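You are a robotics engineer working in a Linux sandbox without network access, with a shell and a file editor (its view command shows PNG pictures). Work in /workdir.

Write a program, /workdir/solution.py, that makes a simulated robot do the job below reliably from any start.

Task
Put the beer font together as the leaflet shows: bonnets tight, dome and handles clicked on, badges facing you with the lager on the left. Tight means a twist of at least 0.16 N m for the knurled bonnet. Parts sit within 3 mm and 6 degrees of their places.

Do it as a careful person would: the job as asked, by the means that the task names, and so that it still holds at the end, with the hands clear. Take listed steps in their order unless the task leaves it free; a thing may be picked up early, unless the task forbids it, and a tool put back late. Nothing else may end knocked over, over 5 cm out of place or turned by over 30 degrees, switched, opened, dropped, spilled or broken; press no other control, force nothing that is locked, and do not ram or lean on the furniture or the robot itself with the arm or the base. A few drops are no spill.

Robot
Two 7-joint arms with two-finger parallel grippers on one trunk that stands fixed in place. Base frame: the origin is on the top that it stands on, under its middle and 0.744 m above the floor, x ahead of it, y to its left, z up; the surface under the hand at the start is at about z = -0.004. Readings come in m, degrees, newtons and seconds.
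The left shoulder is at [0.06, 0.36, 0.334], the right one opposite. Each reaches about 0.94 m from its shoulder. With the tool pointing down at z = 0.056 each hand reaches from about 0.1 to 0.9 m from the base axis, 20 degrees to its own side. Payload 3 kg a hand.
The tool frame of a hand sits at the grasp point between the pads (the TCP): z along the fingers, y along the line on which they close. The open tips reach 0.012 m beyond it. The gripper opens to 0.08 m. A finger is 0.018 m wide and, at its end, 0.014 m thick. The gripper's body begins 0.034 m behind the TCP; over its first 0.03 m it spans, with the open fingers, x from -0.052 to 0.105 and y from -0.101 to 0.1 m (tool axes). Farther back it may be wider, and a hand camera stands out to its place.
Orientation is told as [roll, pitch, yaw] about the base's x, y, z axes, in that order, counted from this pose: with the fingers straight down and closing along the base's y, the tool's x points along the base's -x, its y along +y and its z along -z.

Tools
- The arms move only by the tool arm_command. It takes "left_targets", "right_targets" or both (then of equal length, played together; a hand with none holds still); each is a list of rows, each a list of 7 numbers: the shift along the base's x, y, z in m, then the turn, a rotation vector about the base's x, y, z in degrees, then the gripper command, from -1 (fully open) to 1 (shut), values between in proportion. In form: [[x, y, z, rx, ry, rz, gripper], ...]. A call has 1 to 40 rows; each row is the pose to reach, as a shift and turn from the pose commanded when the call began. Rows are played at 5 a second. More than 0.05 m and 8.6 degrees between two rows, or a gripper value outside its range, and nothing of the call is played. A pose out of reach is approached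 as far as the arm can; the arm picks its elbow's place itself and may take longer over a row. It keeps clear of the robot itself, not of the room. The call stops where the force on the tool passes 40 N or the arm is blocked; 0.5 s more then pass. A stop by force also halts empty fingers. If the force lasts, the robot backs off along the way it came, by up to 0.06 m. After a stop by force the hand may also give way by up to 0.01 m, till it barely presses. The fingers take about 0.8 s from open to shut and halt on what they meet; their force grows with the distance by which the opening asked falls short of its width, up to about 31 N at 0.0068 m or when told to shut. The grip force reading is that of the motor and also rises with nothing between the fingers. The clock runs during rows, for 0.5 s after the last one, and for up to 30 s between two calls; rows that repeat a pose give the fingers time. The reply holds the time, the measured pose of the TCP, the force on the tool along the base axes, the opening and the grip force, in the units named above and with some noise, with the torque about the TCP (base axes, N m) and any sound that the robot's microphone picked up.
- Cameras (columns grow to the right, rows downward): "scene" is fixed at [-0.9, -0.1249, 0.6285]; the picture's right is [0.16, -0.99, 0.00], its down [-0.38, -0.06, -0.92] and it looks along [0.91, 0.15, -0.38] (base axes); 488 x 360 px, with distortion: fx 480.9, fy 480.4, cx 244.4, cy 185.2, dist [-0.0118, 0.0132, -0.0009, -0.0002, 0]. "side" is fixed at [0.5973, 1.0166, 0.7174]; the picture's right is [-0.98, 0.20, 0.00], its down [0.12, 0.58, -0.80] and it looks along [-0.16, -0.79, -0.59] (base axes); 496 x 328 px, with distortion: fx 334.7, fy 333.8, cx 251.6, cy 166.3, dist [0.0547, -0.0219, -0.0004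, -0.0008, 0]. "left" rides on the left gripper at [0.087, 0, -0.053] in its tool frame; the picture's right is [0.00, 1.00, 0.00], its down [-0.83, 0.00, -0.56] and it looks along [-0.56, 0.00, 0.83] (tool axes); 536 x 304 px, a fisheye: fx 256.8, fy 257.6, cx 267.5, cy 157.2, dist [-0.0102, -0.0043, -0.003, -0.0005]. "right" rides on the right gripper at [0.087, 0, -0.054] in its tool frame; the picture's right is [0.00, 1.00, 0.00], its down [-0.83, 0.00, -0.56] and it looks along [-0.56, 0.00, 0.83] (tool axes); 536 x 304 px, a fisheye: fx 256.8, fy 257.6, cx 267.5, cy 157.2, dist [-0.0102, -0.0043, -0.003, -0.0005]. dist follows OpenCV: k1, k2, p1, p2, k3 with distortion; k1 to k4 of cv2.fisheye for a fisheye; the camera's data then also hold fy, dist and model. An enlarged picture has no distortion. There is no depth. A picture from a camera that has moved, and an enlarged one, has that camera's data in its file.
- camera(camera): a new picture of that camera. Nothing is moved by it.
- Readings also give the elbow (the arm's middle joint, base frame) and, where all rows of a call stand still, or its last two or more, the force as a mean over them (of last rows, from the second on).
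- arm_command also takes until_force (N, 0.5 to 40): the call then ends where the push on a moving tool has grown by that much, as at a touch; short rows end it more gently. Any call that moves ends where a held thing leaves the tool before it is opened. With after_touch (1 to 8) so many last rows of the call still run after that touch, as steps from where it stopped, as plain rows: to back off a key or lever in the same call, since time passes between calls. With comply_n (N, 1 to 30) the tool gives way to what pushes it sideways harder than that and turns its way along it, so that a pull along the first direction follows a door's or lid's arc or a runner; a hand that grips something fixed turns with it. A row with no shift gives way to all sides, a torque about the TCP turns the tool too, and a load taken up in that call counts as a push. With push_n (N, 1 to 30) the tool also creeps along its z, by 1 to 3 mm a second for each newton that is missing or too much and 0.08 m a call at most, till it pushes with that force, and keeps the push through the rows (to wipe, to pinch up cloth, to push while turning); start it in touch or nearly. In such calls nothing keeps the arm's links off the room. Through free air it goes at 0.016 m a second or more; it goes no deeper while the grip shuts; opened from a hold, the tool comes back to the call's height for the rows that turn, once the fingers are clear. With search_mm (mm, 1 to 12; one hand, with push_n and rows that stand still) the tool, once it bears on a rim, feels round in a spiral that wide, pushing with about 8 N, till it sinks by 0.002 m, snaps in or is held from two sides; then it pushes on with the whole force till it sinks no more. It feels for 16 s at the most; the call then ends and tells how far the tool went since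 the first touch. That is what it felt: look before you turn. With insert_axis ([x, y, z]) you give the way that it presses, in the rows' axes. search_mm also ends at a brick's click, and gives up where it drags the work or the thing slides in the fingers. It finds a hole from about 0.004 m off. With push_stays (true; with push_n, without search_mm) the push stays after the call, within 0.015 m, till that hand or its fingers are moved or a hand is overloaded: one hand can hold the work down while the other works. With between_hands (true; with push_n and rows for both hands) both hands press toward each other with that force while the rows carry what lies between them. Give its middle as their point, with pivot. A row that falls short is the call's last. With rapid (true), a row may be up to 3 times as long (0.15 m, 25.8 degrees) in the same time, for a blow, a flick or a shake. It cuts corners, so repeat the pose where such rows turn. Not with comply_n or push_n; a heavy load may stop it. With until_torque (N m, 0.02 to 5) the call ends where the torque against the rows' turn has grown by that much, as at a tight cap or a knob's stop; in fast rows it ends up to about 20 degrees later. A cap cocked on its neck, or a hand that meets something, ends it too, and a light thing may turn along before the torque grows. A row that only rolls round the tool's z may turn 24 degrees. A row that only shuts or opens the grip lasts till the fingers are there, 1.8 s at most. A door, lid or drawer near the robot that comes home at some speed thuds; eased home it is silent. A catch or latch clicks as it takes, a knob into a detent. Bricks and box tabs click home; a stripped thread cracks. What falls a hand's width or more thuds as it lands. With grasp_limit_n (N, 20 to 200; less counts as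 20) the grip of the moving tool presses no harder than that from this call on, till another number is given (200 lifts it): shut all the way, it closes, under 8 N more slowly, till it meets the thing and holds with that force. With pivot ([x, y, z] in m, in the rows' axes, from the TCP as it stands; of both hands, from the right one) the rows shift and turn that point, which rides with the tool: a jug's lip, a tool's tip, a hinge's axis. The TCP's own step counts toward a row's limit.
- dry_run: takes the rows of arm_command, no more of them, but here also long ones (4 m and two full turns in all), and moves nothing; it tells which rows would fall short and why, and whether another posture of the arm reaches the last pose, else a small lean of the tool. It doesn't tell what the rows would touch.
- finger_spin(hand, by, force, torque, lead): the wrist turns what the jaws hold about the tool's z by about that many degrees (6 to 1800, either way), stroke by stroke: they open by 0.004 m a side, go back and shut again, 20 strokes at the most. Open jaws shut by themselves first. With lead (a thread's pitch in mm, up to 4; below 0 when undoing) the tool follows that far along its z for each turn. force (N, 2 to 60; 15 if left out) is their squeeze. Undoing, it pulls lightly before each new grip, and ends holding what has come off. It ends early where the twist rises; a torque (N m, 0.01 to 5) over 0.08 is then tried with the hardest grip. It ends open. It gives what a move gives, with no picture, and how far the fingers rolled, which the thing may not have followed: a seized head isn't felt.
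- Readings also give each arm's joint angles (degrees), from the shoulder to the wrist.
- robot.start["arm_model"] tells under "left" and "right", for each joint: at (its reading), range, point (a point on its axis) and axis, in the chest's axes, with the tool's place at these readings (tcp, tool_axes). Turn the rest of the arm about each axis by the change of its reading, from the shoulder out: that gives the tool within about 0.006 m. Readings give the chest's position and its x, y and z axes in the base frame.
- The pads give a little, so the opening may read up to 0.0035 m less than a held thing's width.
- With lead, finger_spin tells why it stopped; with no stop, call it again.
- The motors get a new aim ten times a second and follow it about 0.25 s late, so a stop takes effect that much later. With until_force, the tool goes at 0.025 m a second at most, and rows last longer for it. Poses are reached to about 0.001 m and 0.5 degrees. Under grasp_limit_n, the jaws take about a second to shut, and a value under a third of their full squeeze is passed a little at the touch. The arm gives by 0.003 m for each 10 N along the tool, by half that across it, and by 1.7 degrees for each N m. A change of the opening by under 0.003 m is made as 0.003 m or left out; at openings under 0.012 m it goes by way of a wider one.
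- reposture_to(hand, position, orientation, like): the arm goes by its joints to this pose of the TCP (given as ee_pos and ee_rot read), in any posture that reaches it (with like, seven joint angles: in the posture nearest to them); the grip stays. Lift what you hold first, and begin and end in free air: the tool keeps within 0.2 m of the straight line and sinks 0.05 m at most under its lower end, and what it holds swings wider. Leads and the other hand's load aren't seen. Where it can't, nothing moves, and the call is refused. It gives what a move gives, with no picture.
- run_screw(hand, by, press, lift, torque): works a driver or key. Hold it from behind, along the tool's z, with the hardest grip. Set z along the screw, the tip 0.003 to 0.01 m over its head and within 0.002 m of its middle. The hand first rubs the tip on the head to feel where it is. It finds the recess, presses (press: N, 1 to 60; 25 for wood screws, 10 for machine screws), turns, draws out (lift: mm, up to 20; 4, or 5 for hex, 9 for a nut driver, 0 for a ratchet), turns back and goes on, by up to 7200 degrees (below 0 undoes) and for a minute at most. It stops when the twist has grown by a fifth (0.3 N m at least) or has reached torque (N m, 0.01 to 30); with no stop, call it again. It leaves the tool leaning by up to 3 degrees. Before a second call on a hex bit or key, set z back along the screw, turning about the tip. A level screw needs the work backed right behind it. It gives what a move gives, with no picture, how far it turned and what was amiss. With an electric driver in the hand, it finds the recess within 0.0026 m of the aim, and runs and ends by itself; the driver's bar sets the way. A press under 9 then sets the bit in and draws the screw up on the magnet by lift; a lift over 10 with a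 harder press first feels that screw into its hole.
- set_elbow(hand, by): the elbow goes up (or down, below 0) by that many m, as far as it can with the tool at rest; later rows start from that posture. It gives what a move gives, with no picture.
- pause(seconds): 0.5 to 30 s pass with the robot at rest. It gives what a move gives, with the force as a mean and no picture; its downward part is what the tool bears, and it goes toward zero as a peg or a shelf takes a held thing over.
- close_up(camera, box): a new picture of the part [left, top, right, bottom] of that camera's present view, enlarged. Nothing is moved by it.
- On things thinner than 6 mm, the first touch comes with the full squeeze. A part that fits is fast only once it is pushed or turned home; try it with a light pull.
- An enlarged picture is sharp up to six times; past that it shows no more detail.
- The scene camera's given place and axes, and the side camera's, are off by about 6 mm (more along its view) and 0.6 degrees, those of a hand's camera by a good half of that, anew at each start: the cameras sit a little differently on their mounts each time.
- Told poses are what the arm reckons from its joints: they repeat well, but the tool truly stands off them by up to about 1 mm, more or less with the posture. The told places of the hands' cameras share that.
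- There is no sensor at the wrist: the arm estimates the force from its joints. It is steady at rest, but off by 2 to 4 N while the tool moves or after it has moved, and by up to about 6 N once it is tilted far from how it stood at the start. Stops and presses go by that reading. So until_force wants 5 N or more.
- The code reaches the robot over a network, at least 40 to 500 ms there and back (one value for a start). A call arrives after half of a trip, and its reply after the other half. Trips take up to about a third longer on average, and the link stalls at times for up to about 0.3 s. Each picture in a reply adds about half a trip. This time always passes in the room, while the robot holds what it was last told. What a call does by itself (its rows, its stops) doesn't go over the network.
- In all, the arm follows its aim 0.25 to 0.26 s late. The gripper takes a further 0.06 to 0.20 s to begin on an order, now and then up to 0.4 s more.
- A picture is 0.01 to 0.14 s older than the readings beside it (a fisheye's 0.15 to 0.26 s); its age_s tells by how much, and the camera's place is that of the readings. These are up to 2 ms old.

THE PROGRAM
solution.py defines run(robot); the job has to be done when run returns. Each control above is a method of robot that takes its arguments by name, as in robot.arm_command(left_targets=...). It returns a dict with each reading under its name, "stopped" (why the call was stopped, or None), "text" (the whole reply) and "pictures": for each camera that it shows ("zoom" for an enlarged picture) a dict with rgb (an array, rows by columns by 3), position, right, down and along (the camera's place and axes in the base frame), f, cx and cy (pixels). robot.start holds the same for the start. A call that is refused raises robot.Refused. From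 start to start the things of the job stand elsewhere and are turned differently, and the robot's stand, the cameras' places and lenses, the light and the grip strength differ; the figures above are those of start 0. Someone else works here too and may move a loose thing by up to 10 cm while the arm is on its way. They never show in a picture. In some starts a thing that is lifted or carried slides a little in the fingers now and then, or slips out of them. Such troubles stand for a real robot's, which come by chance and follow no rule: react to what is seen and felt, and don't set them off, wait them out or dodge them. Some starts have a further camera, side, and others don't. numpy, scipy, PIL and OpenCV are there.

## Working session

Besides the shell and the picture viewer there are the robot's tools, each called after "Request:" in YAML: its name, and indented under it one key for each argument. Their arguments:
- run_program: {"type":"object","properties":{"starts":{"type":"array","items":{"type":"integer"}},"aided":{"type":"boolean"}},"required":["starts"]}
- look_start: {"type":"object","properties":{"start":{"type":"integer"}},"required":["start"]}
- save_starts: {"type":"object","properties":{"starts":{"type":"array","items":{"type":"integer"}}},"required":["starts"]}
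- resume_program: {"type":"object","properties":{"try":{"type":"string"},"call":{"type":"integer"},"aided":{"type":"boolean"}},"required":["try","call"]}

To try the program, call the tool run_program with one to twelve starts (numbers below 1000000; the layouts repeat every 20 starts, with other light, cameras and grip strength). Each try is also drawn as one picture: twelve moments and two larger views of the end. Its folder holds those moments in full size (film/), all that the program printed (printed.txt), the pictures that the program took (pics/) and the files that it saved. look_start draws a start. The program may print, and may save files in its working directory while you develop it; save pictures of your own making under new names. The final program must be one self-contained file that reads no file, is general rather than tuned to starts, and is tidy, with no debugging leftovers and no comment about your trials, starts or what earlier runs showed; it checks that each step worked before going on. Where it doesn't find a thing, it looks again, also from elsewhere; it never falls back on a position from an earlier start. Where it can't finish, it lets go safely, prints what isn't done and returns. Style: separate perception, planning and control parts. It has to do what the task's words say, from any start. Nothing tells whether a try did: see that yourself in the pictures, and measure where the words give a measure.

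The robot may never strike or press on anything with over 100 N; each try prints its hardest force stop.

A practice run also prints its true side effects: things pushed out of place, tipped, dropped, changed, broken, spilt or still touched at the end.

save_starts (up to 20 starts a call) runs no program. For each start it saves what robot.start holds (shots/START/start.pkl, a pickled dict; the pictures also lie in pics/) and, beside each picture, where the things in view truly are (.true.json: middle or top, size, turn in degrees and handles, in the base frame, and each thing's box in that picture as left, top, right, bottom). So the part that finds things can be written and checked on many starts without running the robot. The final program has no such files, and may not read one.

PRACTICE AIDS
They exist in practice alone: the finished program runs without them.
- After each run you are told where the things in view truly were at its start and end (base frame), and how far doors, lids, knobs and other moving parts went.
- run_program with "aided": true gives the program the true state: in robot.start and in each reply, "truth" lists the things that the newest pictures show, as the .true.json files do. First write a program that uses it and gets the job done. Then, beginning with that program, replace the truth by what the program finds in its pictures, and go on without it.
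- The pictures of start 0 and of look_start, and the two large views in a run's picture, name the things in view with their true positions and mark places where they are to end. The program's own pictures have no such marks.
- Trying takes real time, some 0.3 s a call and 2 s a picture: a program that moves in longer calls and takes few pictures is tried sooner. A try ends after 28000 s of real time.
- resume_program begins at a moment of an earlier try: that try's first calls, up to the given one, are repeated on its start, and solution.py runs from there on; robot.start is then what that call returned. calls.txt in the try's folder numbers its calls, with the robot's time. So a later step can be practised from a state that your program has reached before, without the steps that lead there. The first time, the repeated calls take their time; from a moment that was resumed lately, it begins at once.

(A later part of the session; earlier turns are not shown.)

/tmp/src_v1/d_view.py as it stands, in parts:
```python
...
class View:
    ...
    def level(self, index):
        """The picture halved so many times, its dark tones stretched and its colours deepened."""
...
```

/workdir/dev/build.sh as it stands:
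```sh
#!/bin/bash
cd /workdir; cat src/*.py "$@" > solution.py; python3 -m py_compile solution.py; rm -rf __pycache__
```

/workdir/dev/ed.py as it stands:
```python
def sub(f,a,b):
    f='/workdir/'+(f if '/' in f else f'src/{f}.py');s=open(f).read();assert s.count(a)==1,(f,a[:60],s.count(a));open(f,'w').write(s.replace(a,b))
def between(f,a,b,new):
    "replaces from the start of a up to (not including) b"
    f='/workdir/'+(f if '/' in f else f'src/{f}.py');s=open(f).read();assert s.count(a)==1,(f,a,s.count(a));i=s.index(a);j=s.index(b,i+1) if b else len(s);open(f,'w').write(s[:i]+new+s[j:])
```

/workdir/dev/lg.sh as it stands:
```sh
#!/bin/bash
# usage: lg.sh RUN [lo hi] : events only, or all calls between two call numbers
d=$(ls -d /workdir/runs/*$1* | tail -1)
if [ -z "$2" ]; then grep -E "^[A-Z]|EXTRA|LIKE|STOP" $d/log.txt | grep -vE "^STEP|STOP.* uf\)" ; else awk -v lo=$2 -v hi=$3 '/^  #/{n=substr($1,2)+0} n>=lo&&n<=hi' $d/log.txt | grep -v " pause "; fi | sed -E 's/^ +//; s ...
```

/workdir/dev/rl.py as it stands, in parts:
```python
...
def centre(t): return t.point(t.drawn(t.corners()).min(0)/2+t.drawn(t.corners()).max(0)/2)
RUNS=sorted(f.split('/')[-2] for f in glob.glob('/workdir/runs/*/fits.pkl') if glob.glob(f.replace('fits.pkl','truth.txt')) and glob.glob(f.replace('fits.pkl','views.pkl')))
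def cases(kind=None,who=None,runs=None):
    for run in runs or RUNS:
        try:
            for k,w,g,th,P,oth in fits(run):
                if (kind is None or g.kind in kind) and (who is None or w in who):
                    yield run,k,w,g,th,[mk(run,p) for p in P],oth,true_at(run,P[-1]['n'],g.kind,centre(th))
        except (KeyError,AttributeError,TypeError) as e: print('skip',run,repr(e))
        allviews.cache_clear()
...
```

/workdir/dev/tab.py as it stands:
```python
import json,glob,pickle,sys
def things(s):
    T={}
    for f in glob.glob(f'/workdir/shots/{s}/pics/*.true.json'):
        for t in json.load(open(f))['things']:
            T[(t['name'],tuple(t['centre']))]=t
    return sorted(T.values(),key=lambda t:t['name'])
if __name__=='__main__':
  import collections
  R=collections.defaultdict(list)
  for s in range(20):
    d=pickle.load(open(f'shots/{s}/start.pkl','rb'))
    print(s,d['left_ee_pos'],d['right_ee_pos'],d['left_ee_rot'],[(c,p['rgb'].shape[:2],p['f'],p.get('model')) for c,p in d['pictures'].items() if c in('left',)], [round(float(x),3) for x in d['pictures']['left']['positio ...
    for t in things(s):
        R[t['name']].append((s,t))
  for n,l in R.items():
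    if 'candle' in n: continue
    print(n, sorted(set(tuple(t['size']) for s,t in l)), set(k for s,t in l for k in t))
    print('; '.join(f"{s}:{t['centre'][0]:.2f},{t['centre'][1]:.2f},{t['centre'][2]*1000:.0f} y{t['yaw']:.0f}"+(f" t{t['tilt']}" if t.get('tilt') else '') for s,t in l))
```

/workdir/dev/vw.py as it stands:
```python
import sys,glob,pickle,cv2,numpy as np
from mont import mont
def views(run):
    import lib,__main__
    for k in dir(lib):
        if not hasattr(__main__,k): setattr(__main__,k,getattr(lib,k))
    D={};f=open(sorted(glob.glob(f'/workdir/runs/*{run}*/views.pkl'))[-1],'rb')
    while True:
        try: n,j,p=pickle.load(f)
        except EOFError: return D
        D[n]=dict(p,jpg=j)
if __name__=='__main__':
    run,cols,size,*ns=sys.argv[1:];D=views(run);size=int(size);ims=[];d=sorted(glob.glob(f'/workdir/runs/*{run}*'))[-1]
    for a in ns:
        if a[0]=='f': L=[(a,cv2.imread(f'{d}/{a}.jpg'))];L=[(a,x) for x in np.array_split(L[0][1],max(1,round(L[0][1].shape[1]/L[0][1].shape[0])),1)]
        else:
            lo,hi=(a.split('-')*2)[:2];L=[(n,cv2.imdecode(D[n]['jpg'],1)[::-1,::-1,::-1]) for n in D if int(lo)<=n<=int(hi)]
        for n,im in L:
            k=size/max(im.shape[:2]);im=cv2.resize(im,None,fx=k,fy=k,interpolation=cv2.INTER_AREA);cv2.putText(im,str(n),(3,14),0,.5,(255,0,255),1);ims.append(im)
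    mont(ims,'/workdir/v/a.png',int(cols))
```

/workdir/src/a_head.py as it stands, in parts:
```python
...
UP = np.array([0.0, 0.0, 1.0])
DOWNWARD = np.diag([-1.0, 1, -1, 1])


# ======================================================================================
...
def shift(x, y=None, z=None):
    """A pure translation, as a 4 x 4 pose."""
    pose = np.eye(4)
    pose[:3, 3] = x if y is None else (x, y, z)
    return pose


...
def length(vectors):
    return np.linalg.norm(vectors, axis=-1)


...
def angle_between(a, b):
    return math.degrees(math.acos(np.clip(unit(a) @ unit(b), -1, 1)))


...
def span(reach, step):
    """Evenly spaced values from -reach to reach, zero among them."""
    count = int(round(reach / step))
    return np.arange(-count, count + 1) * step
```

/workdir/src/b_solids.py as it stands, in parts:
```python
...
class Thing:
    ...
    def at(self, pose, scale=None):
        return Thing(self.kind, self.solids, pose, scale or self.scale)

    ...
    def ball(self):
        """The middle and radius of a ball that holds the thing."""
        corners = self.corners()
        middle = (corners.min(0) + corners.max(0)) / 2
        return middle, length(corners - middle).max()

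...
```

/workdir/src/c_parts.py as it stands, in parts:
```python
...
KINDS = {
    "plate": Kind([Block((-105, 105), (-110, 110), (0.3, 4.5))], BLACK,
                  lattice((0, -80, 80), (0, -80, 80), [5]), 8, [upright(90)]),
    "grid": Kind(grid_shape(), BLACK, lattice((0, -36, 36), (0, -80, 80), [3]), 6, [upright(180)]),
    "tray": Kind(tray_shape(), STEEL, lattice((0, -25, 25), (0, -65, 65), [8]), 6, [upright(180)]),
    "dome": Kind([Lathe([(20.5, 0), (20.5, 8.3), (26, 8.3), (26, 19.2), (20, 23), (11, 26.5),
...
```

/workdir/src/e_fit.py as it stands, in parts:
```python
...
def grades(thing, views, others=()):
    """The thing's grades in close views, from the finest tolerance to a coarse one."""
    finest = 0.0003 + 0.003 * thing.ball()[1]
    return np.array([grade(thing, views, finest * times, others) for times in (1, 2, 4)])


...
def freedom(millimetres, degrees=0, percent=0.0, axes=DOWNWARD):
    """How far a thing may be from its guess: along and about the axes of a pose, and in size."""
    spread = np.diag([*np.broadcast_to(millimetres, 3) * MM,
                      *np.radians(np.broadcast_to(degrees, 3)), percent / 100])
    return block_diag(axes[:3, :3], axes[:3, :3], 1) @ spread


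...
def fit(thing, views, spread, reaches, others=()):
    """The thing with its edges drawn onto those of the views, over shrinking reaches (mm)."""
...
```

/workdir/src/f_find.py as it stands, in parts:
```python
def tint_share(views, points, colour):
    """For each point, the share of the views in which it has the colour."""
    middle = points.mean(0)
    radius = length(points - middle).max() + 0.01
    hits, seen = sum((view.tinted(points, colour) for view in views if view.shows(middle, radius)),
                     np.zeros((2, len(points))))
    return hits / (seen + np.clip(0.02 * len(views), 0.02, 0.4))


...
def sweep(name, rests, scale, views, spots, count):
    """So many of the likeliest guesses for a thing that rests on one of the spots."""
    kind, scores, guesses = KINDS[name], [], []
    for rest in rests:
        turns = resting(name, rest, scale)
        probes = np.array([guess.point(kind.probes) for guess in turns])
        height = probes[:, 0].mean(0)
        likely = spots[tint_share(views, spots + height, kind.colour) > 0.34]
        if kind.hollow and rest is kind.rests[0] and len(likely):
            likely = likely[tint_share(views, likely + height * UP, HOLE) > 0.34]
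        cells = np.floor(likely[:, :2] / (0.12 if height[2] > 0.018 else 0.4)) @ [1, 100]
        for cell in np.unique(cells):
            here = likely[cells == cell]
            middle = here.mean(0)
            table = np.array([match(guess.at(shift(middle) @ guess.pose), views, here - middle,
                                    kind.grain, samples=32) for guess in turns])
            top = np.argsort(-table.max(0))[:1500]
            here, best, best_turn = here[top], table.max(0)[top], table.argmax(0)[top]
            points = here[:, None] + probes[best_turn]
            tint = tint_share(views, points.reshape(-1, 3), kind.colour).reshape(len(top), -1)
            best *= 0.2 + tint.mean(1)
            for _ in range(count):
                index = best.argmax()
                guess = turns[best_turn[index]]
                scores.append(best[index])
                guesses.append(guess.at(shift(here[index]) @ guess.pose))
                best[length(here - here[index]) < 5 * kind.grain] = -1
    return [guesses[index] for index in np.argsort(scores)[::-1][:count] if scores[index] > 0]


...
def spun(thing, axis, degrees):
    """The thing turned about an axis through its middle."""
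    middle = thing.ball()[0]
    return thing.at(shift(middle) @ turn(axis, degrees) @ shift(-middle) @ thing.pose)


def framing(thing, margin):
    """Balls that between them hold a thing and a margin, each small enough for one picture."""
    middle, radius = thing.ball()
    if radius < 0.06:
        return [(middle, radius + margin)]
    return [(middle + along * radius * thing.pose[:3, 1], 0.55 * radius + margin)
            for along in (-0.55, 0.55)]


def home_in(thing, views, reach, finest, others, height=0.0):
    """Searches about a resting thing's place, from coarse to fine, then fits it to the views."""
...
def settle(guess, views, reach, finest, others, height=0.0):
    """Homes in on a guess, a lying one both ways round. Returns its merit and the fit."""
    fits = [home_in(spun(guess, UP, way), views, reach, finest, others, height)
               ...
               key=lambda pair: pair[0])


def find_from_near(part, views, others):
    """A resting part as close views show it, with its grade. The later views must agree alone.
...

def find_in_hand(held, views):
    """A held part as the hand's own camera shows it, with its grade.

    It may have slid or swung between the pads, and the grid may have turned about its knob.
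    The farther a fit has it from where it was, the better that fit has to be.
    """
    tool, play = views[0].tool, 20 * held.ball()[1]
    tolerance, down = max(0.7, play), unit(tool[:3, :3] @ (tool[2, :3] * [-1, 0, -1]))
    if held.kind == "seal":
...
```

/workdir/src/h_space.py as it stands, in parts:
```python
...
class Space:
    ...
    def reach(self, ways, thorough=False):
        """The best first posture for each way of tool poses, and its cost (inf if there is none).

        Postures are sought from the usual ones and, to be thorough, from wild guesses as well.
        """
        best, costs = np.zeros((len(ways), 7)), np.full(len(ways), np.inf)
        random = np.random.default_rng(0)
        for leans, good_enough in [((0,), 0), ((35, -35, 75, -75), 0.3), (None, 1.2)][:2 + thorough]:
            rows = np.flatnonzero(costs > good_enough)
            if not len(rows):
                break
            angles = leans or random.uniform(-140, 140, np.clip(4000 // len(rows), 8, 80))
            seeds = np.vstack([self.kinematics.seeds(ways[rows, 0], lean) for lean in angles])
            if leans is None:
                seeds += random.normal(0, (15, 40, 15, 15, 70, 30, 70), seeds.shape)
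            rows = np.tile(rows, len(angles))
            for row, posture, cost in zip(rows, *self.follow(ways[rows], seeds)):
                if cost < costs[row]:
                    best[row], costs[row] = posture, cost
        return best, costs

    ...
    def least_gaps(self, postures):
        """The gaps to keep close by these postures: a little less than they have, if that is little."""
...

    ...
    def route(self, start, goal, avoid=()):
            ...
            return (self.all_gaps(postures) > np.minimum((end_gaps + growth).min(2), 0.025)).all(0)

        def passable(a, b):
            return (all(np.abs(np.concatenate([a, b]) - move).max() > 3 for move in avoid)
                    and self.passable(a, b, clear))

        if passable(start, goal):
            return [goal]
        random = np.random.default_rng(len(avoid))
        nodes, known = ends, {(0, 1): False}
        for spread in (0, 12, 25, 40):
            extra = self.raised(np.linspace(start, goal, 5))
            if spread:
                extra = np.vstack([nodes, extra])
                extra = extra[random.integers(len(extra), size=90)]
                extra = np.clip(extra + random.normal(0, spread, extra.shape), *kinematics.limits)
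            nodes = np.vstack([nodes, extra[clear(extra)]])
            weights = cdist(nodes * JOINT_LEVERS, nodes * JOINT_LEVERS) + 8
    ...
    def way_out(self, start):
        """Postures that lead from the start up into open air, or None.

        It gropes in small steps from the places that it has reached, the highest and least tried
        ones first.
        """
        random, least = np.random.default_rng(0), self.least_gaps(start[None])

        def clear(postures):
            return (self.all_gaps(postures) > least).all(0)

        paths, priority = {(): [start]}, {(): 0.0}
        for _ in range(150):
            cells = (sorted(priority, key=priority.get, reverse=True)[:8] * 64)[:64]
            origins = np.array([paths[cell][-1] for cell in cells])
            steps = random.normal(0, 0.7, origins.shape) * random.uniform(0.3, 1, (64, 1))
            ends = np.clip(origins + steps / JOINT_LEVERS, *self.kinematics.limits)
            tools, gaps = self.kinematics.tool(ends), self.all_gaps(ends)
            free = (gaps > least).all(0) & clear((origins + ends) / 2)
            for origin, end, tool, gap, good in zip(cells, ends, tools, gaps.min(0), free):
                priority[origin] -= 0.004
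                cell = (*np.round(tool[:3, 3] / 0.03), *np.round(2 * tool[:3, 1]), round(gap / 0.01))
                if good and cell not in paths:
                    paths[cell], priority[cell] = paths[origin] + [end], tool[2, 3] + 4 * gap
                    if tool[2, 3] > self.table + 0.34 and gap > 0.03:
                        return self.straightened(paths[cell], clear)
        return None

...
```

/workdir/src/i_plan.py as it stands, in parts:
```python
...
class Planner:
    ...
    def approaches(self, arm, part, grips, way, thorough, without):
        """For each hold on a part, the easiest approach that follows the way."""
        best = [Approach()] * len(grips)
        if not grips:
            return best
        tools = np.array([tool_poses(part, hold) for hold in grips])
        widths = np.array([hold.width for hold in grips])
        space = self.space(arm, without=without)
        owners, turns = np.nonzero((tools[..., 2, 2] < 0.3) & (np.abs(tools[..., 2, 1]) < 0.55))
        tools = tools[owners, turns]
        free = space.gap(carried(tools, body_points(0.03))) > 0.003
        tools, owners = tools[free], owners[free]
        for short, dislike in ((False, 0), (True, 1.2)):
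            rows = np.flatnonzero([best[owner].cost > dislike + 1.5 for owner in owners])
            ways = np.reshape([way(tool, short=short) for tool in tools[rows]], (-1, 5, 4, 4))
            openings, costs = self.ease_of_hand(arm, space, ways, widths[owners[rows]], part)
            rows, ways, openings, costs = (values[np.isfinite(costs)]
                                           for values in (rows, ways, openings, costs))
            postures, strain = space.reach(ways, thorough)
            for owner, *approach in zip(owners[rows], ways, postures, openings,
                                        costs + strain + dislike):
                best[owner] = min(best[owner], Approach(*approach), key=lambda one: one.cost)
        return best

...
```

```bash
cd /workdir/dev && cat t34.py rl.py; cat ../src/d_view.py; sed -n 140,220p ../src/b_solids.py
```

```text
from rl import *
import sys,time
np.set_printoptions(suppress=True,precision=2)
for run,k,who,part,th,views,others,x in cases(['tray'],['inspect'],['030_start20']):
    if k not in (20,21,23): continue
    fits = [home_in(part, views, 0.003, 0.4, others)]
    fits += [settle(part.at(shift(rise * UP) @ part.pose), views, 4 * KINDS[part.kind].grain, 0.4,others)[1] for rise in span(0.005, 0.0025)]
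    fits += [fit(at_truth(part,x),views,freedom((5, 5, 2), (1,1, 10)),(3,2,1.2,.7,.4),others)]
    fits += [fit(part,views,freedom((5, 5, 2), (1,1, 10)),(5,3,2,1.2,.7,.4),others)]
    fits += [fit(th,views,freedom((5, 5, 2), (1,1, 10)),(5,3,2,1.2,.7,.4),others)]
    print(k,'prior',(x['centre']-centre(part))*1e3,angle_between(part.axis,UP))
    for f in fits: print('  ',(x['centre']-centre(f))*1e3,round(angle_between(f.axis,UP),1),grades(f,views,others),grades(f,views[2:],others))
    c=np.vstack([colours(v,th.point(KINDS['tray'].probes)) for v in views]);print(np.percentile(c,[10,50,90],axis=0))
"loads views and scenes saved by a run"
from lib import *
import vw,functools
@functools.lru_cache(None)
def allviews(run): return vw.views(run)
def rundir(run): return sorted(glob.glob(f'/workdir/runs/{run}*'))[-1]
def mk(run,p):
    c=Cam();c.correction=p['corr'];c.cast=p['cast'];v=unpack(dict(p,jpg=allviews(run)[p['n']]['jpg']),c);v.hand=p['more'];v.n=p['n'];return v
def fresh(*things):
    for t in things:
        if t.kind in KINDS: t.solids=KINDS[t.kind].solids
        if t.kind=='font': t.solids=font_shape()
        if t.kind=='stand': t.solids=stand_shape()
        if t.kind=='rack': t.solids=rack_shape()
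def seekdata(run,name):
    allviews(run);P,S=pickle.load(open(f'{rundir(run)}/{name}.pkl','rb'));fresh(*S.things());V=[mk(run,p) for p in P];S.mask(V);return V,S
def fits(run):
    allviews(run);f=open(f'{rundir(run)}/fits.pkl','rb')
    while True:
        try: k,who,g,th,P,oth=pickle.load(f)
        except EOFError: return
        fresh(g,th,*oth);yield k,who,g,th,P,oth
def colours(v,pts):
    px=v.project(pts);r,g,b=((5.0+sample(v.smooth,px))/v.camera.cast).T
    return np.stack([np.log(r/g),np.log(g/b),np.maximum(r,g)/v.light],1)[v.seen(px)>.9]
class FakeRobot:
    def __init__(s,start): s.start=start
def state(run,n):
    import __main__,lib
    for k in dir(lib):
        if not hasattr(__main__,k): setattr(__main__,k,getattr(lib,k))
    scene,arms,title,start=pickle.load(open(f'{rundir(run)}/state{n}.pkl','rb'));fresh(*scene.things())
    job=Job(FakeRobot(start));job.rig.planner.scene=scene
    for a,x in zip(job.rig.arms,arms): a.camera.correction,a.camera.cast,a.parked,a.opening,a.load=x
    return job
def zoom(v,th,p,r,size=330,others=()):
    m=th.point(*p);c=v.project(m);k=size/(2*r/v.pixel_size(m));M=np.array([[k,0,size/2-k*c[0]],[0,k,size/2-k*c[1]]])
    im=cv2.warpAffine((255*(v.rgb[...,::-1]/255.)**0.8).astype(np.uint8),M,(size,size),flags=cv2.INTER_CUBIC)
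    P,_=v.outline(th,r/10,others)
    for u,w in (v.project(P)-c)*k+size/2: cv2.circle(im,(int(u*16),int(w*16)),12,(0,255,0),-1,cv2.LINE_AA,4)
    return im[::-1,::-1]
def truth(run,n=60):
    "truth at the last call up to n, merged"
    T=None
    for l in open(f'{rundir(run)}/truth.txt'):
        k,r=l.split(' ',1)
        if int(k)>n and T: break
        r=eval(r)
        if T is None or len(r)>=len(T)-3: T=r
    return T
def first_state(run): return min(int(f.split('state')[-1][:-4]) for f in glob.glob(f'{rundir(run)}/state*.pkl'))
@functools.lru_cache(None)
def truths(run):
    return [(int(l.split(' ',1)[0]),l.split(' ',1)[1]) for l in open(f'{rundir(run)}/truth.txt')]
def true_at(run,n,kind,near):
    for k,r in sorted(truths(run),key=lambda x:(abs(x[0]-n)))[:6]:
        c=[x for x in eval(r) if kind in x['name']]
        if c: return min(c,key=lambda x:length(x['centre']-near))
def centre(t): return t.point(t.drawn(t.corners()).min(0)/2+t.drawn(t.corners()).max(0)/2)
RUNS=sorted(f.split('/')[-2] for f in glob.glob('/workdir/runs/*/fits.pkl') if glob.glob(f.replace('fits.pkl','truth.txt')) and glob.glob(f.replace('fits.pkl','views.pkl')))
def cases(kind=None,who=None,runs=None):
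    for run in runs or RUNS:
        try:
            for k,w,g,th,P,oth in fits(run):
                if (kind is None or g.kind in kind) and (who is None or w in who):
                    yield run,k,w,g,th,[mk(run,p) for p in P],oth,true_at(run,P[-1]['n'],g.kind,centre(th))
        except (KeyError,AttributeError,TypeError) as e: print('skip',run,repr(e))
        allviews.cache_clear()
def at_truth(t,x):
    "upright thing moved to its true place"
    p=turn('z',x['yaw']+90*(t.kind in('tray','grid')));t=t.at(p);return t.at(shift(x['centre']-centre(t))@p)

# ======================================================================================
# Perception
# ======================================================================================

def sample(image, pixels):
    """The image's values at the pixels, which may be an array of any shape."""
    flat = np.ascontiguousarray(pixels, np.float32).reshape(-1, 2)
    padded = np.resize(flat, (len(flat) // 1024 + 1, 1024, 2))
    values = cv2.remap(image, padded, None, cv2.INTER_LINEAR, borderMode=cv2.BORDER_REPLICATE)
    values = values.reshape(-1, *image.shape[2:])[:len(flat)]
    return values.reshape(*pixels.shape[:-1], *image.shape[2:])


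class View:
    """An enlarged picture, which is free of distortion, with the pose of its camera."""

    def __init__(self, picture, camera, tool, opening):
        self.rgb = picture["rgb"]
        self.focal = picture["f"]
        self.centre = np.array([picture["cx"], picture["cy"]])
        self.told = shift(picture["position"])
        axes = np.column_stack([picture["right"], picture["down"], picture["along"]])
        self.told[:3, :3] = Rotation.from_matrix(axes).as_matrix()
        self.camera, self.tool, self.opening = camera, tool, opening
        self.hand = [Thing("hand", finger_shape(opening) + HAND_BODY[:1], tool)]
        self.levels, self.fields = [], {}
        self.smooth = cv2.blur(self.rgb, (3, 3))
        self.light = np.clip(np.percentile(self.smooth[::4, ::4, 0], 70), 110, 190)
        self.clear = np.ones(self.rgb.shape[:2], np.float32)

    @property
    def pose(self):
        return self.told @ self.camera.correction

    @property
    def eye(self):
        return self.pose[:3, 3]

    def project(self, points):
        pose = self.pose
        local = (points - pose[:3, 3]) @ pose[:3, :3]
        return self.centre + self.focal * local[..., :2] / np.maximum(local[..., 2:], 1e-4)

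    def rays(self, pixels):
        flat = (np.asarray(pixels, float) - self.centre) / self.focal
        return np.concatenate([flat, np.ones_like(flat[..., :1])], -1) @ self.pose[:3, :3].T

    def at_height(self, pixels, height):
        rays = self.rays(pixels)
        return self.eye + rays * ((height - self.eye[2]) / np.minimum(rays[..., 2:], -1e-3))

    def contains(self, pixels, border=3):
        size = np.array(self.rgb.shape[1::-1])
        return ((pixels >= border) & (pixels <= size - 1 - border)).all(-1)

    def shows(self, middle, radius):
        return self.contains(self.project(middle), -radius / self.pixel_size(middle))

    def cover(self, things):
        """Leaves out the parts of the picture that these things fill."""
        for thing in things:
            for solid in thing.solids:
                points = thing.point(apply(solid.pose, solid.surface(25)))
                points = points[apply(inverse(self.pose), points)[:, 2] > 0.02]
                if len(points):
                    hull = cv2.convexHull(self.project(points).astype(np.int32))
                    cv2.fillConvexPoly(self.clear, hull, 0)
        self.fields.clear()

    def seen(self, pixels):
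        return sample(self.clear, pixels) * self.contains(pixels)

    def pixel_size(self, point):
        return max(apply(inverse(self.pose), point)[2], 0.03) / self.focal

    def normals(self, points, along):
        """The unit normals, in the picture, of edges through the points."""
        step = unit(self.project(points + along * 1e-4) - self.project(points))
        return np.stack([-step[:, 1], step[:, 0]], 1)

    def level(self, index):
        """The picture halved so many times, its dark tones stretched and its colours deepened."""
        if not self.levels:
            tones = 26 * np.sqrt(self.rgb.astype(np.float32) + 20)
            hues = cv2.GaussianBlur(tones - tones.mean(2, keepdims=True), (0, 0), 1.0)
            self.levels.append(cv2.GaussianBlur(tones, (0, 0), 0.7) + 2 * hues)
        while len(self.levels) <= index:
            self.levels.append(cv2.pyrDown(self.levels[-1]))
        return self.levels[index]

    def tinted(self, points, colour):
        """For each point: whether it has a colour in that range, and whether it is seen at all."""
        pixels = self.project(points)
        seen = self.seen(pixels) > 0.9
        red, green, blue = ((5.0 + sample(self.smooth, pixels[seen])) / self.camera.cast).T
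        found = np.stack([np.log(red / green), np.log(green / blue),
                          np.maximum(red, green) / self.light], 1)
        result = np.array([seen, seen], float)
        low, high = np.transpose(colour)
        result[0, seen] = ((found > low) & (found < high)).all(1)
        return result

    def field(self, index):
        """For each pixel of a level: the doubled direction of its edge, and whether it counts."""
        if index not in self.fields:
            dx = cv2.Scharr(self.level(index), cv2.CV_32F, 1, 0, scale=1 / 32)
            dy = cv2.Scharr(self.level(index), cv2.CV_32F, 0, 1, scale=1 / 32)
            xx, yy, xy = (dx * dx).sum(2), (dy * dy).sum(2), (dx * dy).sum(2)
            energy = xx + yy
            floor = (2 * np.median(energy) + 0.5 * cv2.GaussianBlur(energy, (0, 0), 3)
                     + (self.level(index).mean(2) / 85) ** 3)
            gain = 0.8 / (energy + floor) + 0.5 / (energy + floor + 1500)
            edges = np.dstack([(xx - yy) * gain, 2 * xy * gain])
            edges -= 0.7 * cv2.GaussianBlur(edges, (0, 0), 8)  # wood grain runs one way all over
            counts = np.pad(self.clear[::2 ** index, ::2 ** index][1:-1, 1:-1], 1)[..., None]
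            self.fields[index] = np.dstack([edges * counts, counts])
        return self.fields[index]

    def agreement(self, points, along, offsets, tolerance):
        """For each offset: how much of the edges the picture bears out, and how much it shows."""
        index = int(np.clip(math.log2(tolerance / self.pixel_size(points.mean(0))) + 0.5, 0, 5))
        nx, ny = self.normals(points, along).T
        weight = length(np.cross(along, unit(points - self.eye)))
        wanted = (np.stack([nx * nx - ny * ny, 2 * nx * ny, 1 + 0 * nx]) * weight).T
        local = (apply(inverse(self.pose), points).T.astype(np.float32)[:, None]
                 + (offsets @ self.pose[:3, :3]).T.astype(np.float32)[:, :, None])
        focal, cx, cy = np.float32([self.focal, *self.centre]) / 2 ** index
        gain = focal / np.maximum(local[2], 1e-3)
        found = cv2.remap(self.field(index), local[0] * gain + cx, local[1] * gain + cy,
                          cv2.INTER_LINEAR)
        sums = np.einsum("opc,pc->co", found, wanted.astype(np.float32))
        return np.array([sums[0] + sums[1], sums[2]])

    def snap(self, points, along, reach):
        """Finds the picture's edge near each point: its pixel, its normal and a weight."""
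        reach = max(reach / self.pixel_size(points.mean(0)), 2.0)
        index = int(np.clip(math.log2(reach / 5), 0, 4))
        stride = 2 ** index
        steps = span(reach / stride + 2, 1.0)
        pixels, normals = self.project(points), self.normals(points, along)
        across = pixels[:, None] / stride + steps[:, None] * normals[:, None]
        sideways = span(2, 1.0)[:, None, None, None] * (normals[:, None, ::-1] * [1, -1])
        colours = sample(self.level(index), across + sideways).mean(0)
        slope = length(colours[:, 2:] - colours[:, :-2]) / 2
        before, here, after = slope[:, :-2], slope[:, 1:-1], slope[:, 2:]
        nearness = np.exp(-(steps[2:-2] * stride / reach) ** 2)
        merit = np.where((here >= before) & (here > after), here / (here + 15) * nearness, 0)
        pick = np.arange(len(points)), merit.argmax(1)
        before, here, after = before[pick], here[pick], after[pick]
        fine = np.clip(0.5 * (after - before) / np.maximum(2 * here - before - after, 1e-6), -1, 1)
        found = pixels + ((steps[2:-2][pick[1]] + fine) * stride)[:, None] * normals
        weight = (merit[pick] > 0) * here ** 2 / (here ** 2 + 36) * self.seen(found)
        return found, normals, weight

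    def edge_planes(self, points, along, reach):
        """The planes through the eye and the edges found near the points, with weights."""
        found, normals, weight = self.snap(points, along, reach)
        planes = np.cross(self.rays(found), self.rays(found + normals[:, ::-1] * [1, -1]))
        return unit(planes), weight

    def outline(self, thing, spacing, others=()):
        points, along = thing.outline(self.eye, spacing, [*others, *self.hand])
        inside = self.contains(self.project(points))
        return points[inside], along[inside]

    def corners(self):
        return self.ends.reshape(-1, 3)

    def surface(self, spacing):
        return self.corners()


def placed(solid, pose):
    """A copy of a solid, moved by a pose."""
    result = copy.copy(solid)
    result.pose, result.into = pose @ solid.pose, solid.into @ inverse(pose)
    return result


class Thing:
    """A list of solids at a pose in the room and at some scale."""

    def __init__(self, kind, solids, pose, scale=1.0):
        self.kind, self.solids, self.pose, self.scale = kind, solids, pose, scale

    @property
    def origin(self):
        return self.pose[:3, 3]

    @property
    def axis(self):
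        return self.pose[:3, 2]

    def at(self, pose, scale=None):
        return Thing(self.kind, self.solids, pose, scale or self.scale)

    def point(self, *drawn):
        """Where points of the drawing lie in the room."""
        drawn = np.array(drawn[0] if len(drawn) == 1 else drawn, float)
        return apply(self.pose, drawn * self.scale * MM)

    def frame(self, x, y, z):
        return self.pose @ shift(np.array([x, y, z]) * self.scale * MM)

    def drawn(self, points):
        """Where points of the room lie in the drawing."""
        return apply(inverse(self.pose), points) / (self.scale * MM)

    def corners(self):
        return self.point(np.vstack([apply(s.pose, s.corners()) for s in self.solids]))

    def surface(self, spacing):
        return self.point(np.vstack([apply(s.pose, s.surface(spacing / MM)) for s in self.solids]))

    def ball(self):
        """The middle and radius of a ball that holds the thing."""
        corners = self.corners()
        middle = (corners.min(0) + corners.max(0)) / 2
        return middle, length(corners - middle).max()

    def distance(self, points):
        drawn = self.drawn(points)
        return np.min([s.distance(apply(s.into, drawn)) for s in self.solids],
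                      0) * self.scale * MM

    def hides(self, points, eye, skin=-0.1):
        drawn, eye = self.drawn(points), self.drawn(eye)
        return np.any([s.hides(apply(s.into, drawn), apply(s.into, eye), skin)
                       for s in self.solids], 0)

    def outline(self, eye, spacing, others=()):
        """The points and directions of the edges that show from the eye."""
        points, along = [np.zeros((0, 3))], [np.zeros((0, 3))]
        for solid in self.solids:
            for edge in solid.edges(apply(solid.into, self.drawn(eye)), spacing / MM):
                points.append(self.point(apply(solid.pose, edge[0])))
                along.append(edge[1] @ (self.pose @ solid.pose)[:3, :3].T)
        points, along = np.vstack(points), np.vstack(along)
        hidden = self.hides(points, eye)
        for other in others:
            hidden |= other.hides(points, eye, skin=0.5)
        return points[~hidden], along[~hidden]
```

```bash
cd /workdir/dev && python3 - <<'E'
from ed import *
sub('f_find','''def framing(thing, margin):''','''def levelled(thing):
    """The thing set truly upright, if it is nearly so."""
    lean = angle_between(thing.axis, UP)
    return spun(thing, np.cross(thing.axis, UP), lean * (lean < 8))


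def framing(thing, margin):''')
between('f_find','''    fits = [home_in(part, views, 0.003, 0.4, others)]''','def find_in_hand','''    level = levelled(part)
    fits = [home_in(part, views, 0.003, 0.4, others),
            fit(level, views, freedom((5, 5, 2), (1, 1, 10)), (5, 3, 2, 1.2, 0.7, 0.4), others)]
    fits += [settle(level.at(shift(rise * UP) @ level.pose), views, 4 * KINDS[part.kind].grain, 0.4,
                    others)[1] for rise in span(0.005, 0.0025)]
    scores = np.array([[grades(seen, some, others) for some in (views, views[len(views) // 2:])]
                       for seen in fits]).min(1).mean(1)
    moved = length(np.array([seen.ball()[0] for seen in fits]) - part.ball()[0])
    best = (scores - 10 * np.minimum(moved, 0.008)).argmax()
    return scores[best], fits[best]


''')
sub('f_find','''    """For each point, the share of the views in which it has the colour."""
''','''    """For each point, the share of the views in which it has the colour."""
    if not len(points):
        return np.zeros(0)
''')
sub('f_find',' and rest is kind.rests[0] and len(likely):',' and rest is kind.rests[0]:')
sub('i_plan','''            for owner, *approach in zip(owners[rows], ways, postures, openings,
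                                        costs + strain + dislike):''','''            costs += strain + dislike
            for owner, *approach in zip(owners[rows], ways, postures, openings,
                                        costs + costs ** 2 / 5):''')
E
cat > t34.py <<'E'
from rl import *
import sys,time
np.set_printoptions(suppress=True,precision=1)
R=[r for r in RUNS if r>'024'][int(sys.argv[1])::2]
for run,k,who,part,th,views,others,x in cases(None,['inspect'],R):
    s,f=find_from_near(part,views,others)
    e=(x['centre']-centre(f))*1e3 if x else np.full(3,99.)
    # the same with the guess 5 cm off
    print(run,k,part.kind,round(s,2),e,round(angle_between(f.axis,UP),1),'BAD' if length(e)>2.5 else '',flush=True)
E
export OMP_NUM_THREADS=1 OPENBLAS_NUM_THREADS=1; time (python3 t34.py 0 > o0.txt &  python3 t34.py 1 > o1.txt; wait); cat o0.txt o1.txt | wc -l;  cat o0.txt o1.txt | sed 's/r badge/r/' | awk '$4<0.4 || /BAD/'
```

```text
137
024_start12 1 tray 0.31 [ 0.9 -0.7  0.1] 0.4 
024_start12 6 grid 0.39 [-0.4 -0.8  0.3] 0.2 
024_start12 33 seal 0.3 [-0.8 -5.2 -1.9] 3.3 BAD
026_start15 16 piston 0.55 [ 1.  -0.3 -2.7] 0.8 BAD
030_start17 34 piston 0.51 [-0.1 -0.1 -2.8] 0.5 BAD
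030_start17 64 handle 0.31 [ 0.3  1.3 -0.6] 86.6 
030_start20 1 tray 0.46 [-0.2  1.9  2.2] 1.5 BAD
030_start20 21 tray 0.42 [1.2 2.  2. ] 2.1 BAD
030_start20 23 tray 0.43 [1.2 2.1 2.1] 2.1 BAD
030_start20 24 tray 0.11 [57.5 83.3 -2.3] 0.3 BAD
026_start14 1 tray 0.36 [ 1.8 -0.2  2.3] 0.7 BAD
026_start14 2 tray 0.4 [-3.4 -2.7  6.9] 0.8 BAD
026_start14 9 tray 0.41 [-2.6 -2.6  7.3] 0.1 BAD
026_start14 10 tray 0.38 [2.6 1.5 1.6] 0.1 BAD
026_start14 18 tray 0.46 [ 1.8 -0.6  2.5] 1.1 BAD
026_start14 34 grid 0.25 [-0.2 -0.4 -3.7] 0.2 BAD
029_start18 9 tray 0.3 [-0.2 -0.4  0.7] 0.2 
030_start19 15 seal 0.83 [ 0.9  1.2 -2.1] 2.1 BAD
030_start19 20 piston 0.61 [-1.   1.6 -4.4] 0.6 BAD
030_start19 30 seal 0.76 [ 1.6 -0.5 -2.3] 1.4 BAD
030_start19 35 piston 0.57 [-1.3  1.9 -2.5] 0.4 BAD
030_start19 45 dome 0.01 [ 19.3 -73.   -0.3] 0.2 BAD
030_start19 66 handle 0.59 [-1.4  1.8 -1.3] 97.5 BAD
030_start21 6 grid 0.39 [ 0.4 -0.9  0.3] 0.1 
030_start21 64 handle 0.45 [-0.5  0.2  2.5] 89.0 BAD
real	1m44.479s
user	3m14.285s
sys	0m0.347s
```

```bash
cd /workdir/dev && export OMP_NUM_THREADS=1 OPENBLAS_NUM_THREADS=1; time (python3 t11.py 0 2 4 8 10 > o0.txt &  python3 t11.py 6 1 3 5 9 > o1.txt; wait); cat o0.txt o1.txt; cd ..; dev/build.sh dev/dbg.py; cat dev/ev.sh
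```

```text
0: tray l t45 2.4+0.3+1.5 8s; grid l t40 1.6+1.2+0.2 16s ->[0.46 0.42]; grid l t-18 1.4+0.1+8.3 15s; seal l t-10 1.9+1.2+1.2 18s; seal r t-10 1.9+5.9+0.6 23s; bonn r t-10 1.9+1.0+1.0 4s; cide l t30 1.6+0.6+0.4 0s; hand l t-75 2.0+0.1+0.3 2s; hand l t105 2.9+0.3+0.2 34s ->[ 0.21 -0.18]; hand l t60 2.1+0.7+0.5 5s; 
2: tray r t30 2.0+0.1+0.9 3s; grid l t-10 0.8+1.2+1.9 6s; bonn r t0 0.0+0.3+2.0 3s; seal l t0 0.0+0.9+0.9 2s; bonn l t0 0.0+1.7+2.0 7s; cide l t-15 0.6+0.4+0.6 1s; hand r t75 2.0+0.4+0.0 6s; hand l t75 2.6+1.3+0.0 6s; 
4: BLOCK handle 12.4; tray r t0 0.0+0.2+1.6 2s; grid l t40 1.6+0.4+1.1 4s; seal l t0 0.0+0.8+0.8 1s; pist r t-15 1.2+0.8+0.2 2s; bonn l t10 1.2+1.3+0.7 2s; hand l t75 2.0+0.2+0.6 7s; hand l t75 2.0+1.4+0.1 10s; 
8: tray r t0 0.0+0.1+2.8 3s; grid r t40 1.6+1.7+1.4 3s; seal l t0 0.0+0.9+0.7 1s; hand r t90 2.1+0.4+0.1 4s; hand l t60 2.1+1.6+0.3 8s; 
10: BLOCK piston 22.8; tray r t30 2.0+0.3+1.7 6s; grid l t40 1.6+0.6+0.3 1s; seal r t20 2.5+1.0+0.6 13s; bonn r t0 0.0+0.4+1.7 2s; seal l t-20 3.8+1.9+0.7 26s; pist l t90 2.1+0.3+0.3 3s; bonn l t10 1.2+2.2+1.2 2s; dome r t30 3.8+2.0+0.2 23s; hand l t60 2.8+3.6+0.0 56s; hand r t70 7.0+1.4+0.1 21s ->[ 0.56 -0.03]; hand r t75 2.0+0.2+0.9 2s; 
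6: tray l t45 2.4+0.5+1.1 11s; seal l t0 0.0+0.2+1.6 1s; bonn r t0 0.0+0.3+1.7 3s; seal r t-20 3.8+3.5+0.6 22s; bonn l t0 0.0+0.3+3.1 3s; cide l t30 1.6+1.4+0.3 0s; hand l t75 2.0+0.1+0.1 2s; hand l t-90 2.1+0.3+inf 34s; 
1: tray r t0 0.0+0.8+1.6 3s; grid l t28 1.1+0.6+0.9 2s; seal r t-10 1.9+1.3+0.6 11s; bonn r t0 0.0+0.5+1.3 2s; seal r t-10 1.9+3.5+1.0 23s; pist l t-15 1.2+1.7+0.1 2s; bonn l t0 0.0+1.4+1.3 2s; dome r t-10 1.9+0.8+0.2 2s; hand r t90 2.1+0.1+0.1 4s; hand r t-70 7.0+0.9+0.0 27s ->[ 0.55 -0.17]; hand r t-45 2.3+0.3+0.7 5s; 
3: tray l t30 2.0+0.0+0.9 3s; grid r t40 1.6+1.8+0.3 8s; seal l t0 0.0+0.5+1.7 1s; bonn l t20 2.5+0.1+1.1 18s; seal l t50 6.0+6.2+1.5 15s ->[0.46 0.54]; bonn l t20 2.5+1.6+0.9 9s; dome l t10 1.2+2.6+0.2 13s; hand r t75 2.0+0.3+0.3 7s; hand l t-45 2.3+0.5+0.3 3s; 
5: tray l t0 0.0+2.9+1.0 9s; grid l t40 1.6+1.7+1.2 4s; pist r t-75 2.0+3.0+0.9 51s; pist l t105 2.9+1.8+1.7 25s; bonn r t20 2.5+1.7+0.8 7s; hand r t75 2.0+0.1+0.0 3s; hand r t105 2.3+0.4+1.7 7s; 
9: tray r t0 0.0+3.0+1.9 7s; grid l t40 1.6+1.4+0.5 1s; bonn l t0 0.0+1.0+0.9 1s; hand l t75 2.0+0.9+0.1 4s; 
#!/bin/bash
# short list of events: plans, troubles, weak fits, verdicts
for r in "$@"; do echo "== $r"; W=${W:-150} /workdir/dev/lg.sh $r | awk '/^FIT/{m=$NF; if(m~/^m/ && substr(m,2)+0<0.33) print; next} /^LOAD/{next} /^FASTEN.*True/{next} /^SEEK .* 32 /{next} /^SEEK.* \[\] /{next} /LIKE/&&!/STOP/{next} /finge .*STOP/{next} /until_torque.*STOP/{next} /EXTRA \{.heard/{next} {print}' | sed -E "s/'//g; s/ tilt [0-9]\/[0-9]//; s/\(\[/[/; s/\]\)/]/; s/ ,/,/g"; done
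real	7m27.515s
user	13m45.059s
sys	0m9.880s
```

```bash
cd /workdir/dev && python3 - <<'E'
from ed import *
sub('a_head','''DOWNWARD = np.diag([-1.0, 1, -1, 1])
''','''DOWNWARD = np.diag([-1.0, 1, -1, 1])
CHANCE = np.random.default_rng(0)
''')
s=open('../src/h_space.py').read()
s=s.replace('''        random = np.random.default_rng(0)
''','').replace('''        random = np.random.default_rng(len(avoid))
''','').replace('''        random, least = np.random.default_rng(0), self.least_gaps(start[None])''','''        least = self.least_gaps(start[None])''').replace('random.','CHANCE.')
open('../src/h_space.py','w').write(s)
E
grep -n "CHANCE\|random" ../src/*.py; cd ..; dev/build.sh dev/dbg.py; df -h . | tail -1
```

```text
../src/a_head.py:23:CHANCE = np.random.default_rng(0)
../src/h_space.py:92:            angles = leans or CHANCE.uniform(-140, 140, np.clip(4000 // len(rows), 8, 80))
../src/h_space.py:95:                seeds += CHANCE.normal(0, (15, 40, 15, 15, 70, 30, 70), seeds.shape)
../src/h_space.py:166:                extra = extra[CHANCE.integers(len(extra), size=90)]
../src/h_space.py:167:                extra = np.clip(extra + CHANCE.normal(0, spread, extra.shape), *kinematics.limits)
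../src/h_space.py:211:            steps = CHANCE.normal(0, 0.7, origins.shape) * CHANCE.uniform(0.3, 1, (64, 1))
/dev/vda        252G  4.6G   77G   6% /
```

Request:
run_program:
  starts: [20,22,23,24]
  aided: true

```text
start 20: the program ran to its end; ended at 765 s after 374 calls; force stops 0; side effects: none; picture: runs/033_start20/film.png
truly, at the start (base frame, m): steel drip tray middle [0.437, 0.467, 0.008], turned 157.0 degrees; black drip grid middle [-0.059, 0.15, 0.006], turned -170.0 degrees; red seat seal middle [0.198, 0.075, 0.0], turned 0.0 degrees; white piston middle [0.336, -0.084, 0.021], turned -158.0 degrees; yellow lager badge middle [0.135, -0.001, 0.035], turned -139.0 degrees; red seat seal middle [0.379, 0.264, 0.0], turned 91.0 degrees; white piston middle [0.122, -0.078, 0.031], turned 108.0 degrees; green cider badge middle [0.059, -0.066, 0.035], turned -139.0 degrees; knurled bonnet middle [0.473, 0.035, 0.003], turned -125.0 degrees; black tap handle middle [0.212, -0.089, 0.013], turned 16.0 degrees; knurled bonnet middle [0.547, 0.021, 0.003], turned -35.0 degrees; black tap handle middle [0.149, -0.197, 0.008], turned 105.0 degrees; copper dome cap middle [0.602, 0.298, 0.01], turned 168.0 degrees; pillar candle middle [0.637, -0.354, 0.172], turned 41.0 degrees; pillar candle middle [0.539, -0.439, 0.164], turned 41.0 degrees
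truly, at the end (base frame, m): steel drip tray middle [0.512, 0.424, 0.008], turned -20.0 degrees; black drip grid middle [-0.059, 0.15, 0.006], turned -170.0 degrees; red seat seal middle [0.198, 0.075, 0.0], turned 0.0 degrees; white piston middle [0.336, -0.084, 0.021], turned -158.0 degrees; yellow lager badge middle [0.135, -0.001, 0.035], turned -139.0 degrees; red seat seal middle [0.379, 0.264, 0.0], turned 91.0 degrees; white piston middle [0.122, -0.078, 0.031], turned 108.0 degrees; green cider badge middle [0.059, -0.066, 0.035], turned -139.0 degrees; knurled bonnet middle [0.473, 0.035, 0.003], turned -125.0 degrees; black tap handle middle [0.212, -0.089, 0.013], turned 16.0 degrees; knurled bonnet middle [0.547, 0.021, 0.003], turned -35.0 degrees; black tap handle middle [0.149, -0.197, 0.008], turned 105.0 degrees; copper dome cap middle [0.602, 0.298, 0.01], turned 168.0 degrees; font leaflet middle [0.751, 0.177, 0.124], turned -137.0 degrees; lighter button middle [0.25, -1.057, 0.151], slid to -0.0 (shut 0.0, open 0.003); gas lighter middle [0.27, -1.039, 0.132], turned 41.0 degrees
truly, parts that move: lighter button slides from 0 (shut) to 3 (open) mm: -0 at the start, -0 to -0 on the way, -0 at the end
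drip tray: the fingers meet something
drip tray: the fingers meet something
drip tray: the fingers meet something
drip tray: the fingers meet something
drip tray: the fingers meet something
drip tray: the fingers meet something
drip tray: the fingers meet something
drip tray: stopped (left hand): the held thing left the tool; the commanded pose is now the measured one

start 22: the program ran to its end; ended at 893 s after 497 calls; force stops 0; side effects: none; picture: runs/033_start22/film.png
truly, at the start (base frame, m): steel drip tray middle [0.254, 0.193, 0.006], turned 29.0 degrees; black drip grid middle [0.077, -0.166, 0.004], turned -147.0 degrees; red seat seal middle [0.249, -0.138, -0.002], turned -51.0 degrees; white piston middle [0.494, -0.423, 0.02], turned -18.0 degrees; yellow lager badge middle [0.332, -0.225, 0.035], turned -97.0 degrees; red seat seal middle [0.151, -0.051, -0.002], turned 80.0 degrees; white piston middle [0.38, -0.462, 0.02], turned -117.0 degrees; green cider badge middle [0.319, -0.331, 0.035], turned -97.0 degrees; knurled bonnet middle [0.407, 0.155, 0.002], turned 32.0 degrees; black tap handle middle [0.381, -0.204, 0.017], turned 97.0 degrees; knurled bonnet middle [0.416, 0.246, 0.002], turned 171.0 degrees; black tap handle middle [0.458, -0.262, 0.011], turned -56.0 degrees; copper dome cap middle [0.395, 0.364, 0.009], turned -143.0 degrees; font leaflet middle [0.623, 0.321, 0.125], turned -98.0 degrees
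truly, at the end (base frame, m): steel drip tray middle [0.31, -0.004, 0.016], turned -97.0 degrees; black drip grid middle [0.077, -0.166, 0.004], turned -147.0 degrees; red seat seal middle [0.249, -0.138, -0.002], turned -51.0 degrees; white piston middle [0.494, -0.423, 0.02], turned -18.0 degrees; yellow lager badge middle [0.332, -0.225, 0.035], turned -97.0 degrees; red seat seal middle [0.151, -0.051, -0.002], turned 80.0 degrees; white piston middle [0.38, -0.462, 0.02], turned -117.0 degrees; green cider badge middle [0.319, -0.331, 0.035], turned -97.0 degrees; knurled bonnet middle [0.407, 0.155, 0.002], turned 32.0 degrees; black tap handle middle [0.381, -0.204, 0.017], turned 97.0 degrees; knurled bonnet middle [0.416, 0.246, 0.002], turned 171.0 degrees; black tap handle middle [0.458, -0.262, 0.011], turned -56.0 degrees; copper dome cap middle [0.395, 0.364, 0.009], turned -143.0 degrees
drip tray: the fingers did not close on the tray
drip tray: the tray lies otherwise than it seemed
drip tray: the fingers did not close on the tray
drip tray: the tray lies otherwise than it seemed
drip tray: the fingers did not close on the tray
drip tray: the tray is not where it was
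drip tray: the tray lies otherwise than it seemed
drip tray: the tray lies otherwise than it seemed
drip tray: the drip tray is not in its place

start 23: the program ran to its end; ended at 1292 s after 792 calls; force stops 1, the hardest at 40 N; side effects: ft bonnet1 is still touched; picture: runs/033_start23/film.png
truly, at the start (base frame, m): steel drip tray middle [0.407, 0.444, 0.007], turned -85.0 degrees; black drip grid middle [0.208, -0.219, 0.004], turned 64.0 degrees; red seat seal middle [0.513, 0.38, -0.001], turned -108.0 degrees; white piston middle [0.542, -0.129, 0.02], turned -25.0 degrees; yellow lager badge middle [0.347, -0.077, 0.035], turned -94.0 degrees; red seat seal middle [0.17, 0.443, -0.001], turned -108.0 degrees; white piston middle [0.474, -0.277, 0.02], turned 170.0 degrees; green cider badge middle [0.339, -0.183, 0.035], turned -94.0 degrees; knurled bonnet middle [0.56, 0.106, 0.002], turned 68.0 degrees; black tap handle middle [0.497, -0.031, 0.006], turned -48.0 degrees; knurled bonnet middle [0.407, 0.289, 0.002], turned 44.0 degrees; black tap handle middle [0.469, -0.14, 0.012], turned -63.0 degrees; copper dome cap middle [0.298, 0.295, 0.009], turned -71.0 degrees; font leaflet middle [0.654, 0.486, 0.126], turned -94.0 degrees
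truly, at the end (base frame, m): steel drip tray middle [0.311, 0.144, 0.013], turned 86.0 degrees; black drip grid middle [0.311, 0.144, 0.029], turned -94.0 degrees; red seat seal middle [0.349, 0.206, 0.197], turned 3.0 degrees; white piston middle [0.348, 0.206, 0.232], turned 84.0 degrees; yellow lager badge middle [0.347, -0.077, 0.035], turned -94.0 degrees; red seat seal middle [0.17, 0.443, -0.001], turned -108.0 degrees; white piston middle [0.474, -0.277, 0.02], turned 170.0 degrees; green cider badge middle [0.339, -0.183, 0.035], turned -94.0 degrees; knurled bonnet middle [0.349, 0.207, 0.222], turned 18.0 degrees; black tap handle middle [0.497, -0.031, 0.006], turned -48.0 degrees; knurled bonnet middle [0.351, 0.204, 0.297], turned -80.0 degrees; black tap handle middle [0.469, -0.14, 0.012], turned -63.0 degrees; copper dome cap middle [0.298, 0.295, 0.009], turned -71.0 degrees
drip tray: done
drip grid: the drip grid does not go in
drip grid: done
left seal: done
left piston: the left piston is not in its place
left piston: the left piston is not in its place
left piston: the left piston is not in its place
left piston: the piston lies otherwise than it seemed
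left bonnet: the left bonnet is not in its place
left bonnet: the left bonnet does not go in

start 24: the program ran to its end; ended at 964 s after 471 calls; force stops 0; side effects: none; picture: runs/033_start24/film.png
truly, at the start (base frame, m): steel drip tray middle [0.144, 0.19, 0.001], turned 92.0 degrees; black drip grid middle [0.157, -0.225, -0.001], turned 0.0 degrees; red seat seal middle [0.137, 0.005, -0.006], turned 86.0 degrees; white piston middle [0.513, -0.027, 0.014], turned -157.0 degrees; yellow lager badge middle [0.303, -0.187, 0.027], turned -96.0 degrees; red seat seal middle [0.341, 0.299, -0.006], turned 44.0 degrees; white piston middle [0.445, -0.032, 0.014], turned -147.0 degrees; green cider badge middle [0.294, -0.28, 0.027], turned -96.0 degrees; knurled bonnet middle [0.534, 0.025, -0.003], turned 91.0 degrees; black tap handle middle [0.256, 0.018, 0.007], turned -3.0 degrees; knurled bonnet middle [0.402, 0.328, -0.003], turned -90.0 degrees; black tap handle middle [0.432, -0.183, 0.001], turned -20.0 degrees; copper dome cap middle [0.388, 0.214, 0.003], turned -32.0 degrees; font leaflet middle [0.627, 0.302, 0.123], turned -99.0 degrees
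truly, at the end (base frame, m): steel drip tray middle [0.28, 0.359, 0.001], turned 60.0 degrees; black drip grid middle [0.157, -0.225, -0.001], turned 0.0 degrees; red seat seal middle [0.137, 0.005, -0.006], turned 86.0 degrees; white piston middle [0.513, -0.027, 0.014], turned -157.0 degrees; yellow lager badge middle [0.303, -0.187, 0.027], turned -96.0 degrees; red seat seal middle [0.341, 0.299, -0.006], turned 44.0 degrees; white piston middle [0.445, -0.032, 0.014], turned -147.0 degrees; green cider badge middle [0.294, -0.28, 0.027], turned -96.0 degrees; knurled bonnet middle [0.534, 0.025, -0.003], turned 91.0 degrees; black tap handle middle [0.245, 0.045, 0.007], turned 4.0 degrees; knurled bonnet middle [0.402, 0.328, -0.003], turned -90.0 degrees; black tap handle middle [0.432, -0.183, 0.001], turned -20.0 degrees; copper dome cap middle [0.388, 0.214, 0.003], turned -32.0 degrees; font leaflet middle [0.627, 0.302, 0.123], turned -99.0 degrees
drip tray: stopped in row 2 (right hand): the force on the tool changed by as much as was asked; the commanded pose now lies on the row's line, as far along as the tool got
drip tray: stopped in row 2 (right hand): the force on the tool changed by as much as was asked; the commanded pose now lies on the row's line, as far along as the tool got
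drip tray: stopped in row 2 (right hand): the force on the tool changed by as much as was asked; the commanded pose now lies on the row's line, as far along as the tool got
drip tray: stopped in row 4 (right hand): the held thing left the tool; the commanded pose is now the measured one
drip tray: the tray lies otherwise than it seemed
drip tray: the fingers meet something
drip tray: stopped in row 1 (right hand): the force on the tool changed by as much as was asked; the commanded pose now lies on the row's line, as far along as the tool got
drip tray: stopped in row 2 (right hand): the force on the tool changed by as much as was asked; the commanded pose now lies on the row's line, as far along as the tool got
```

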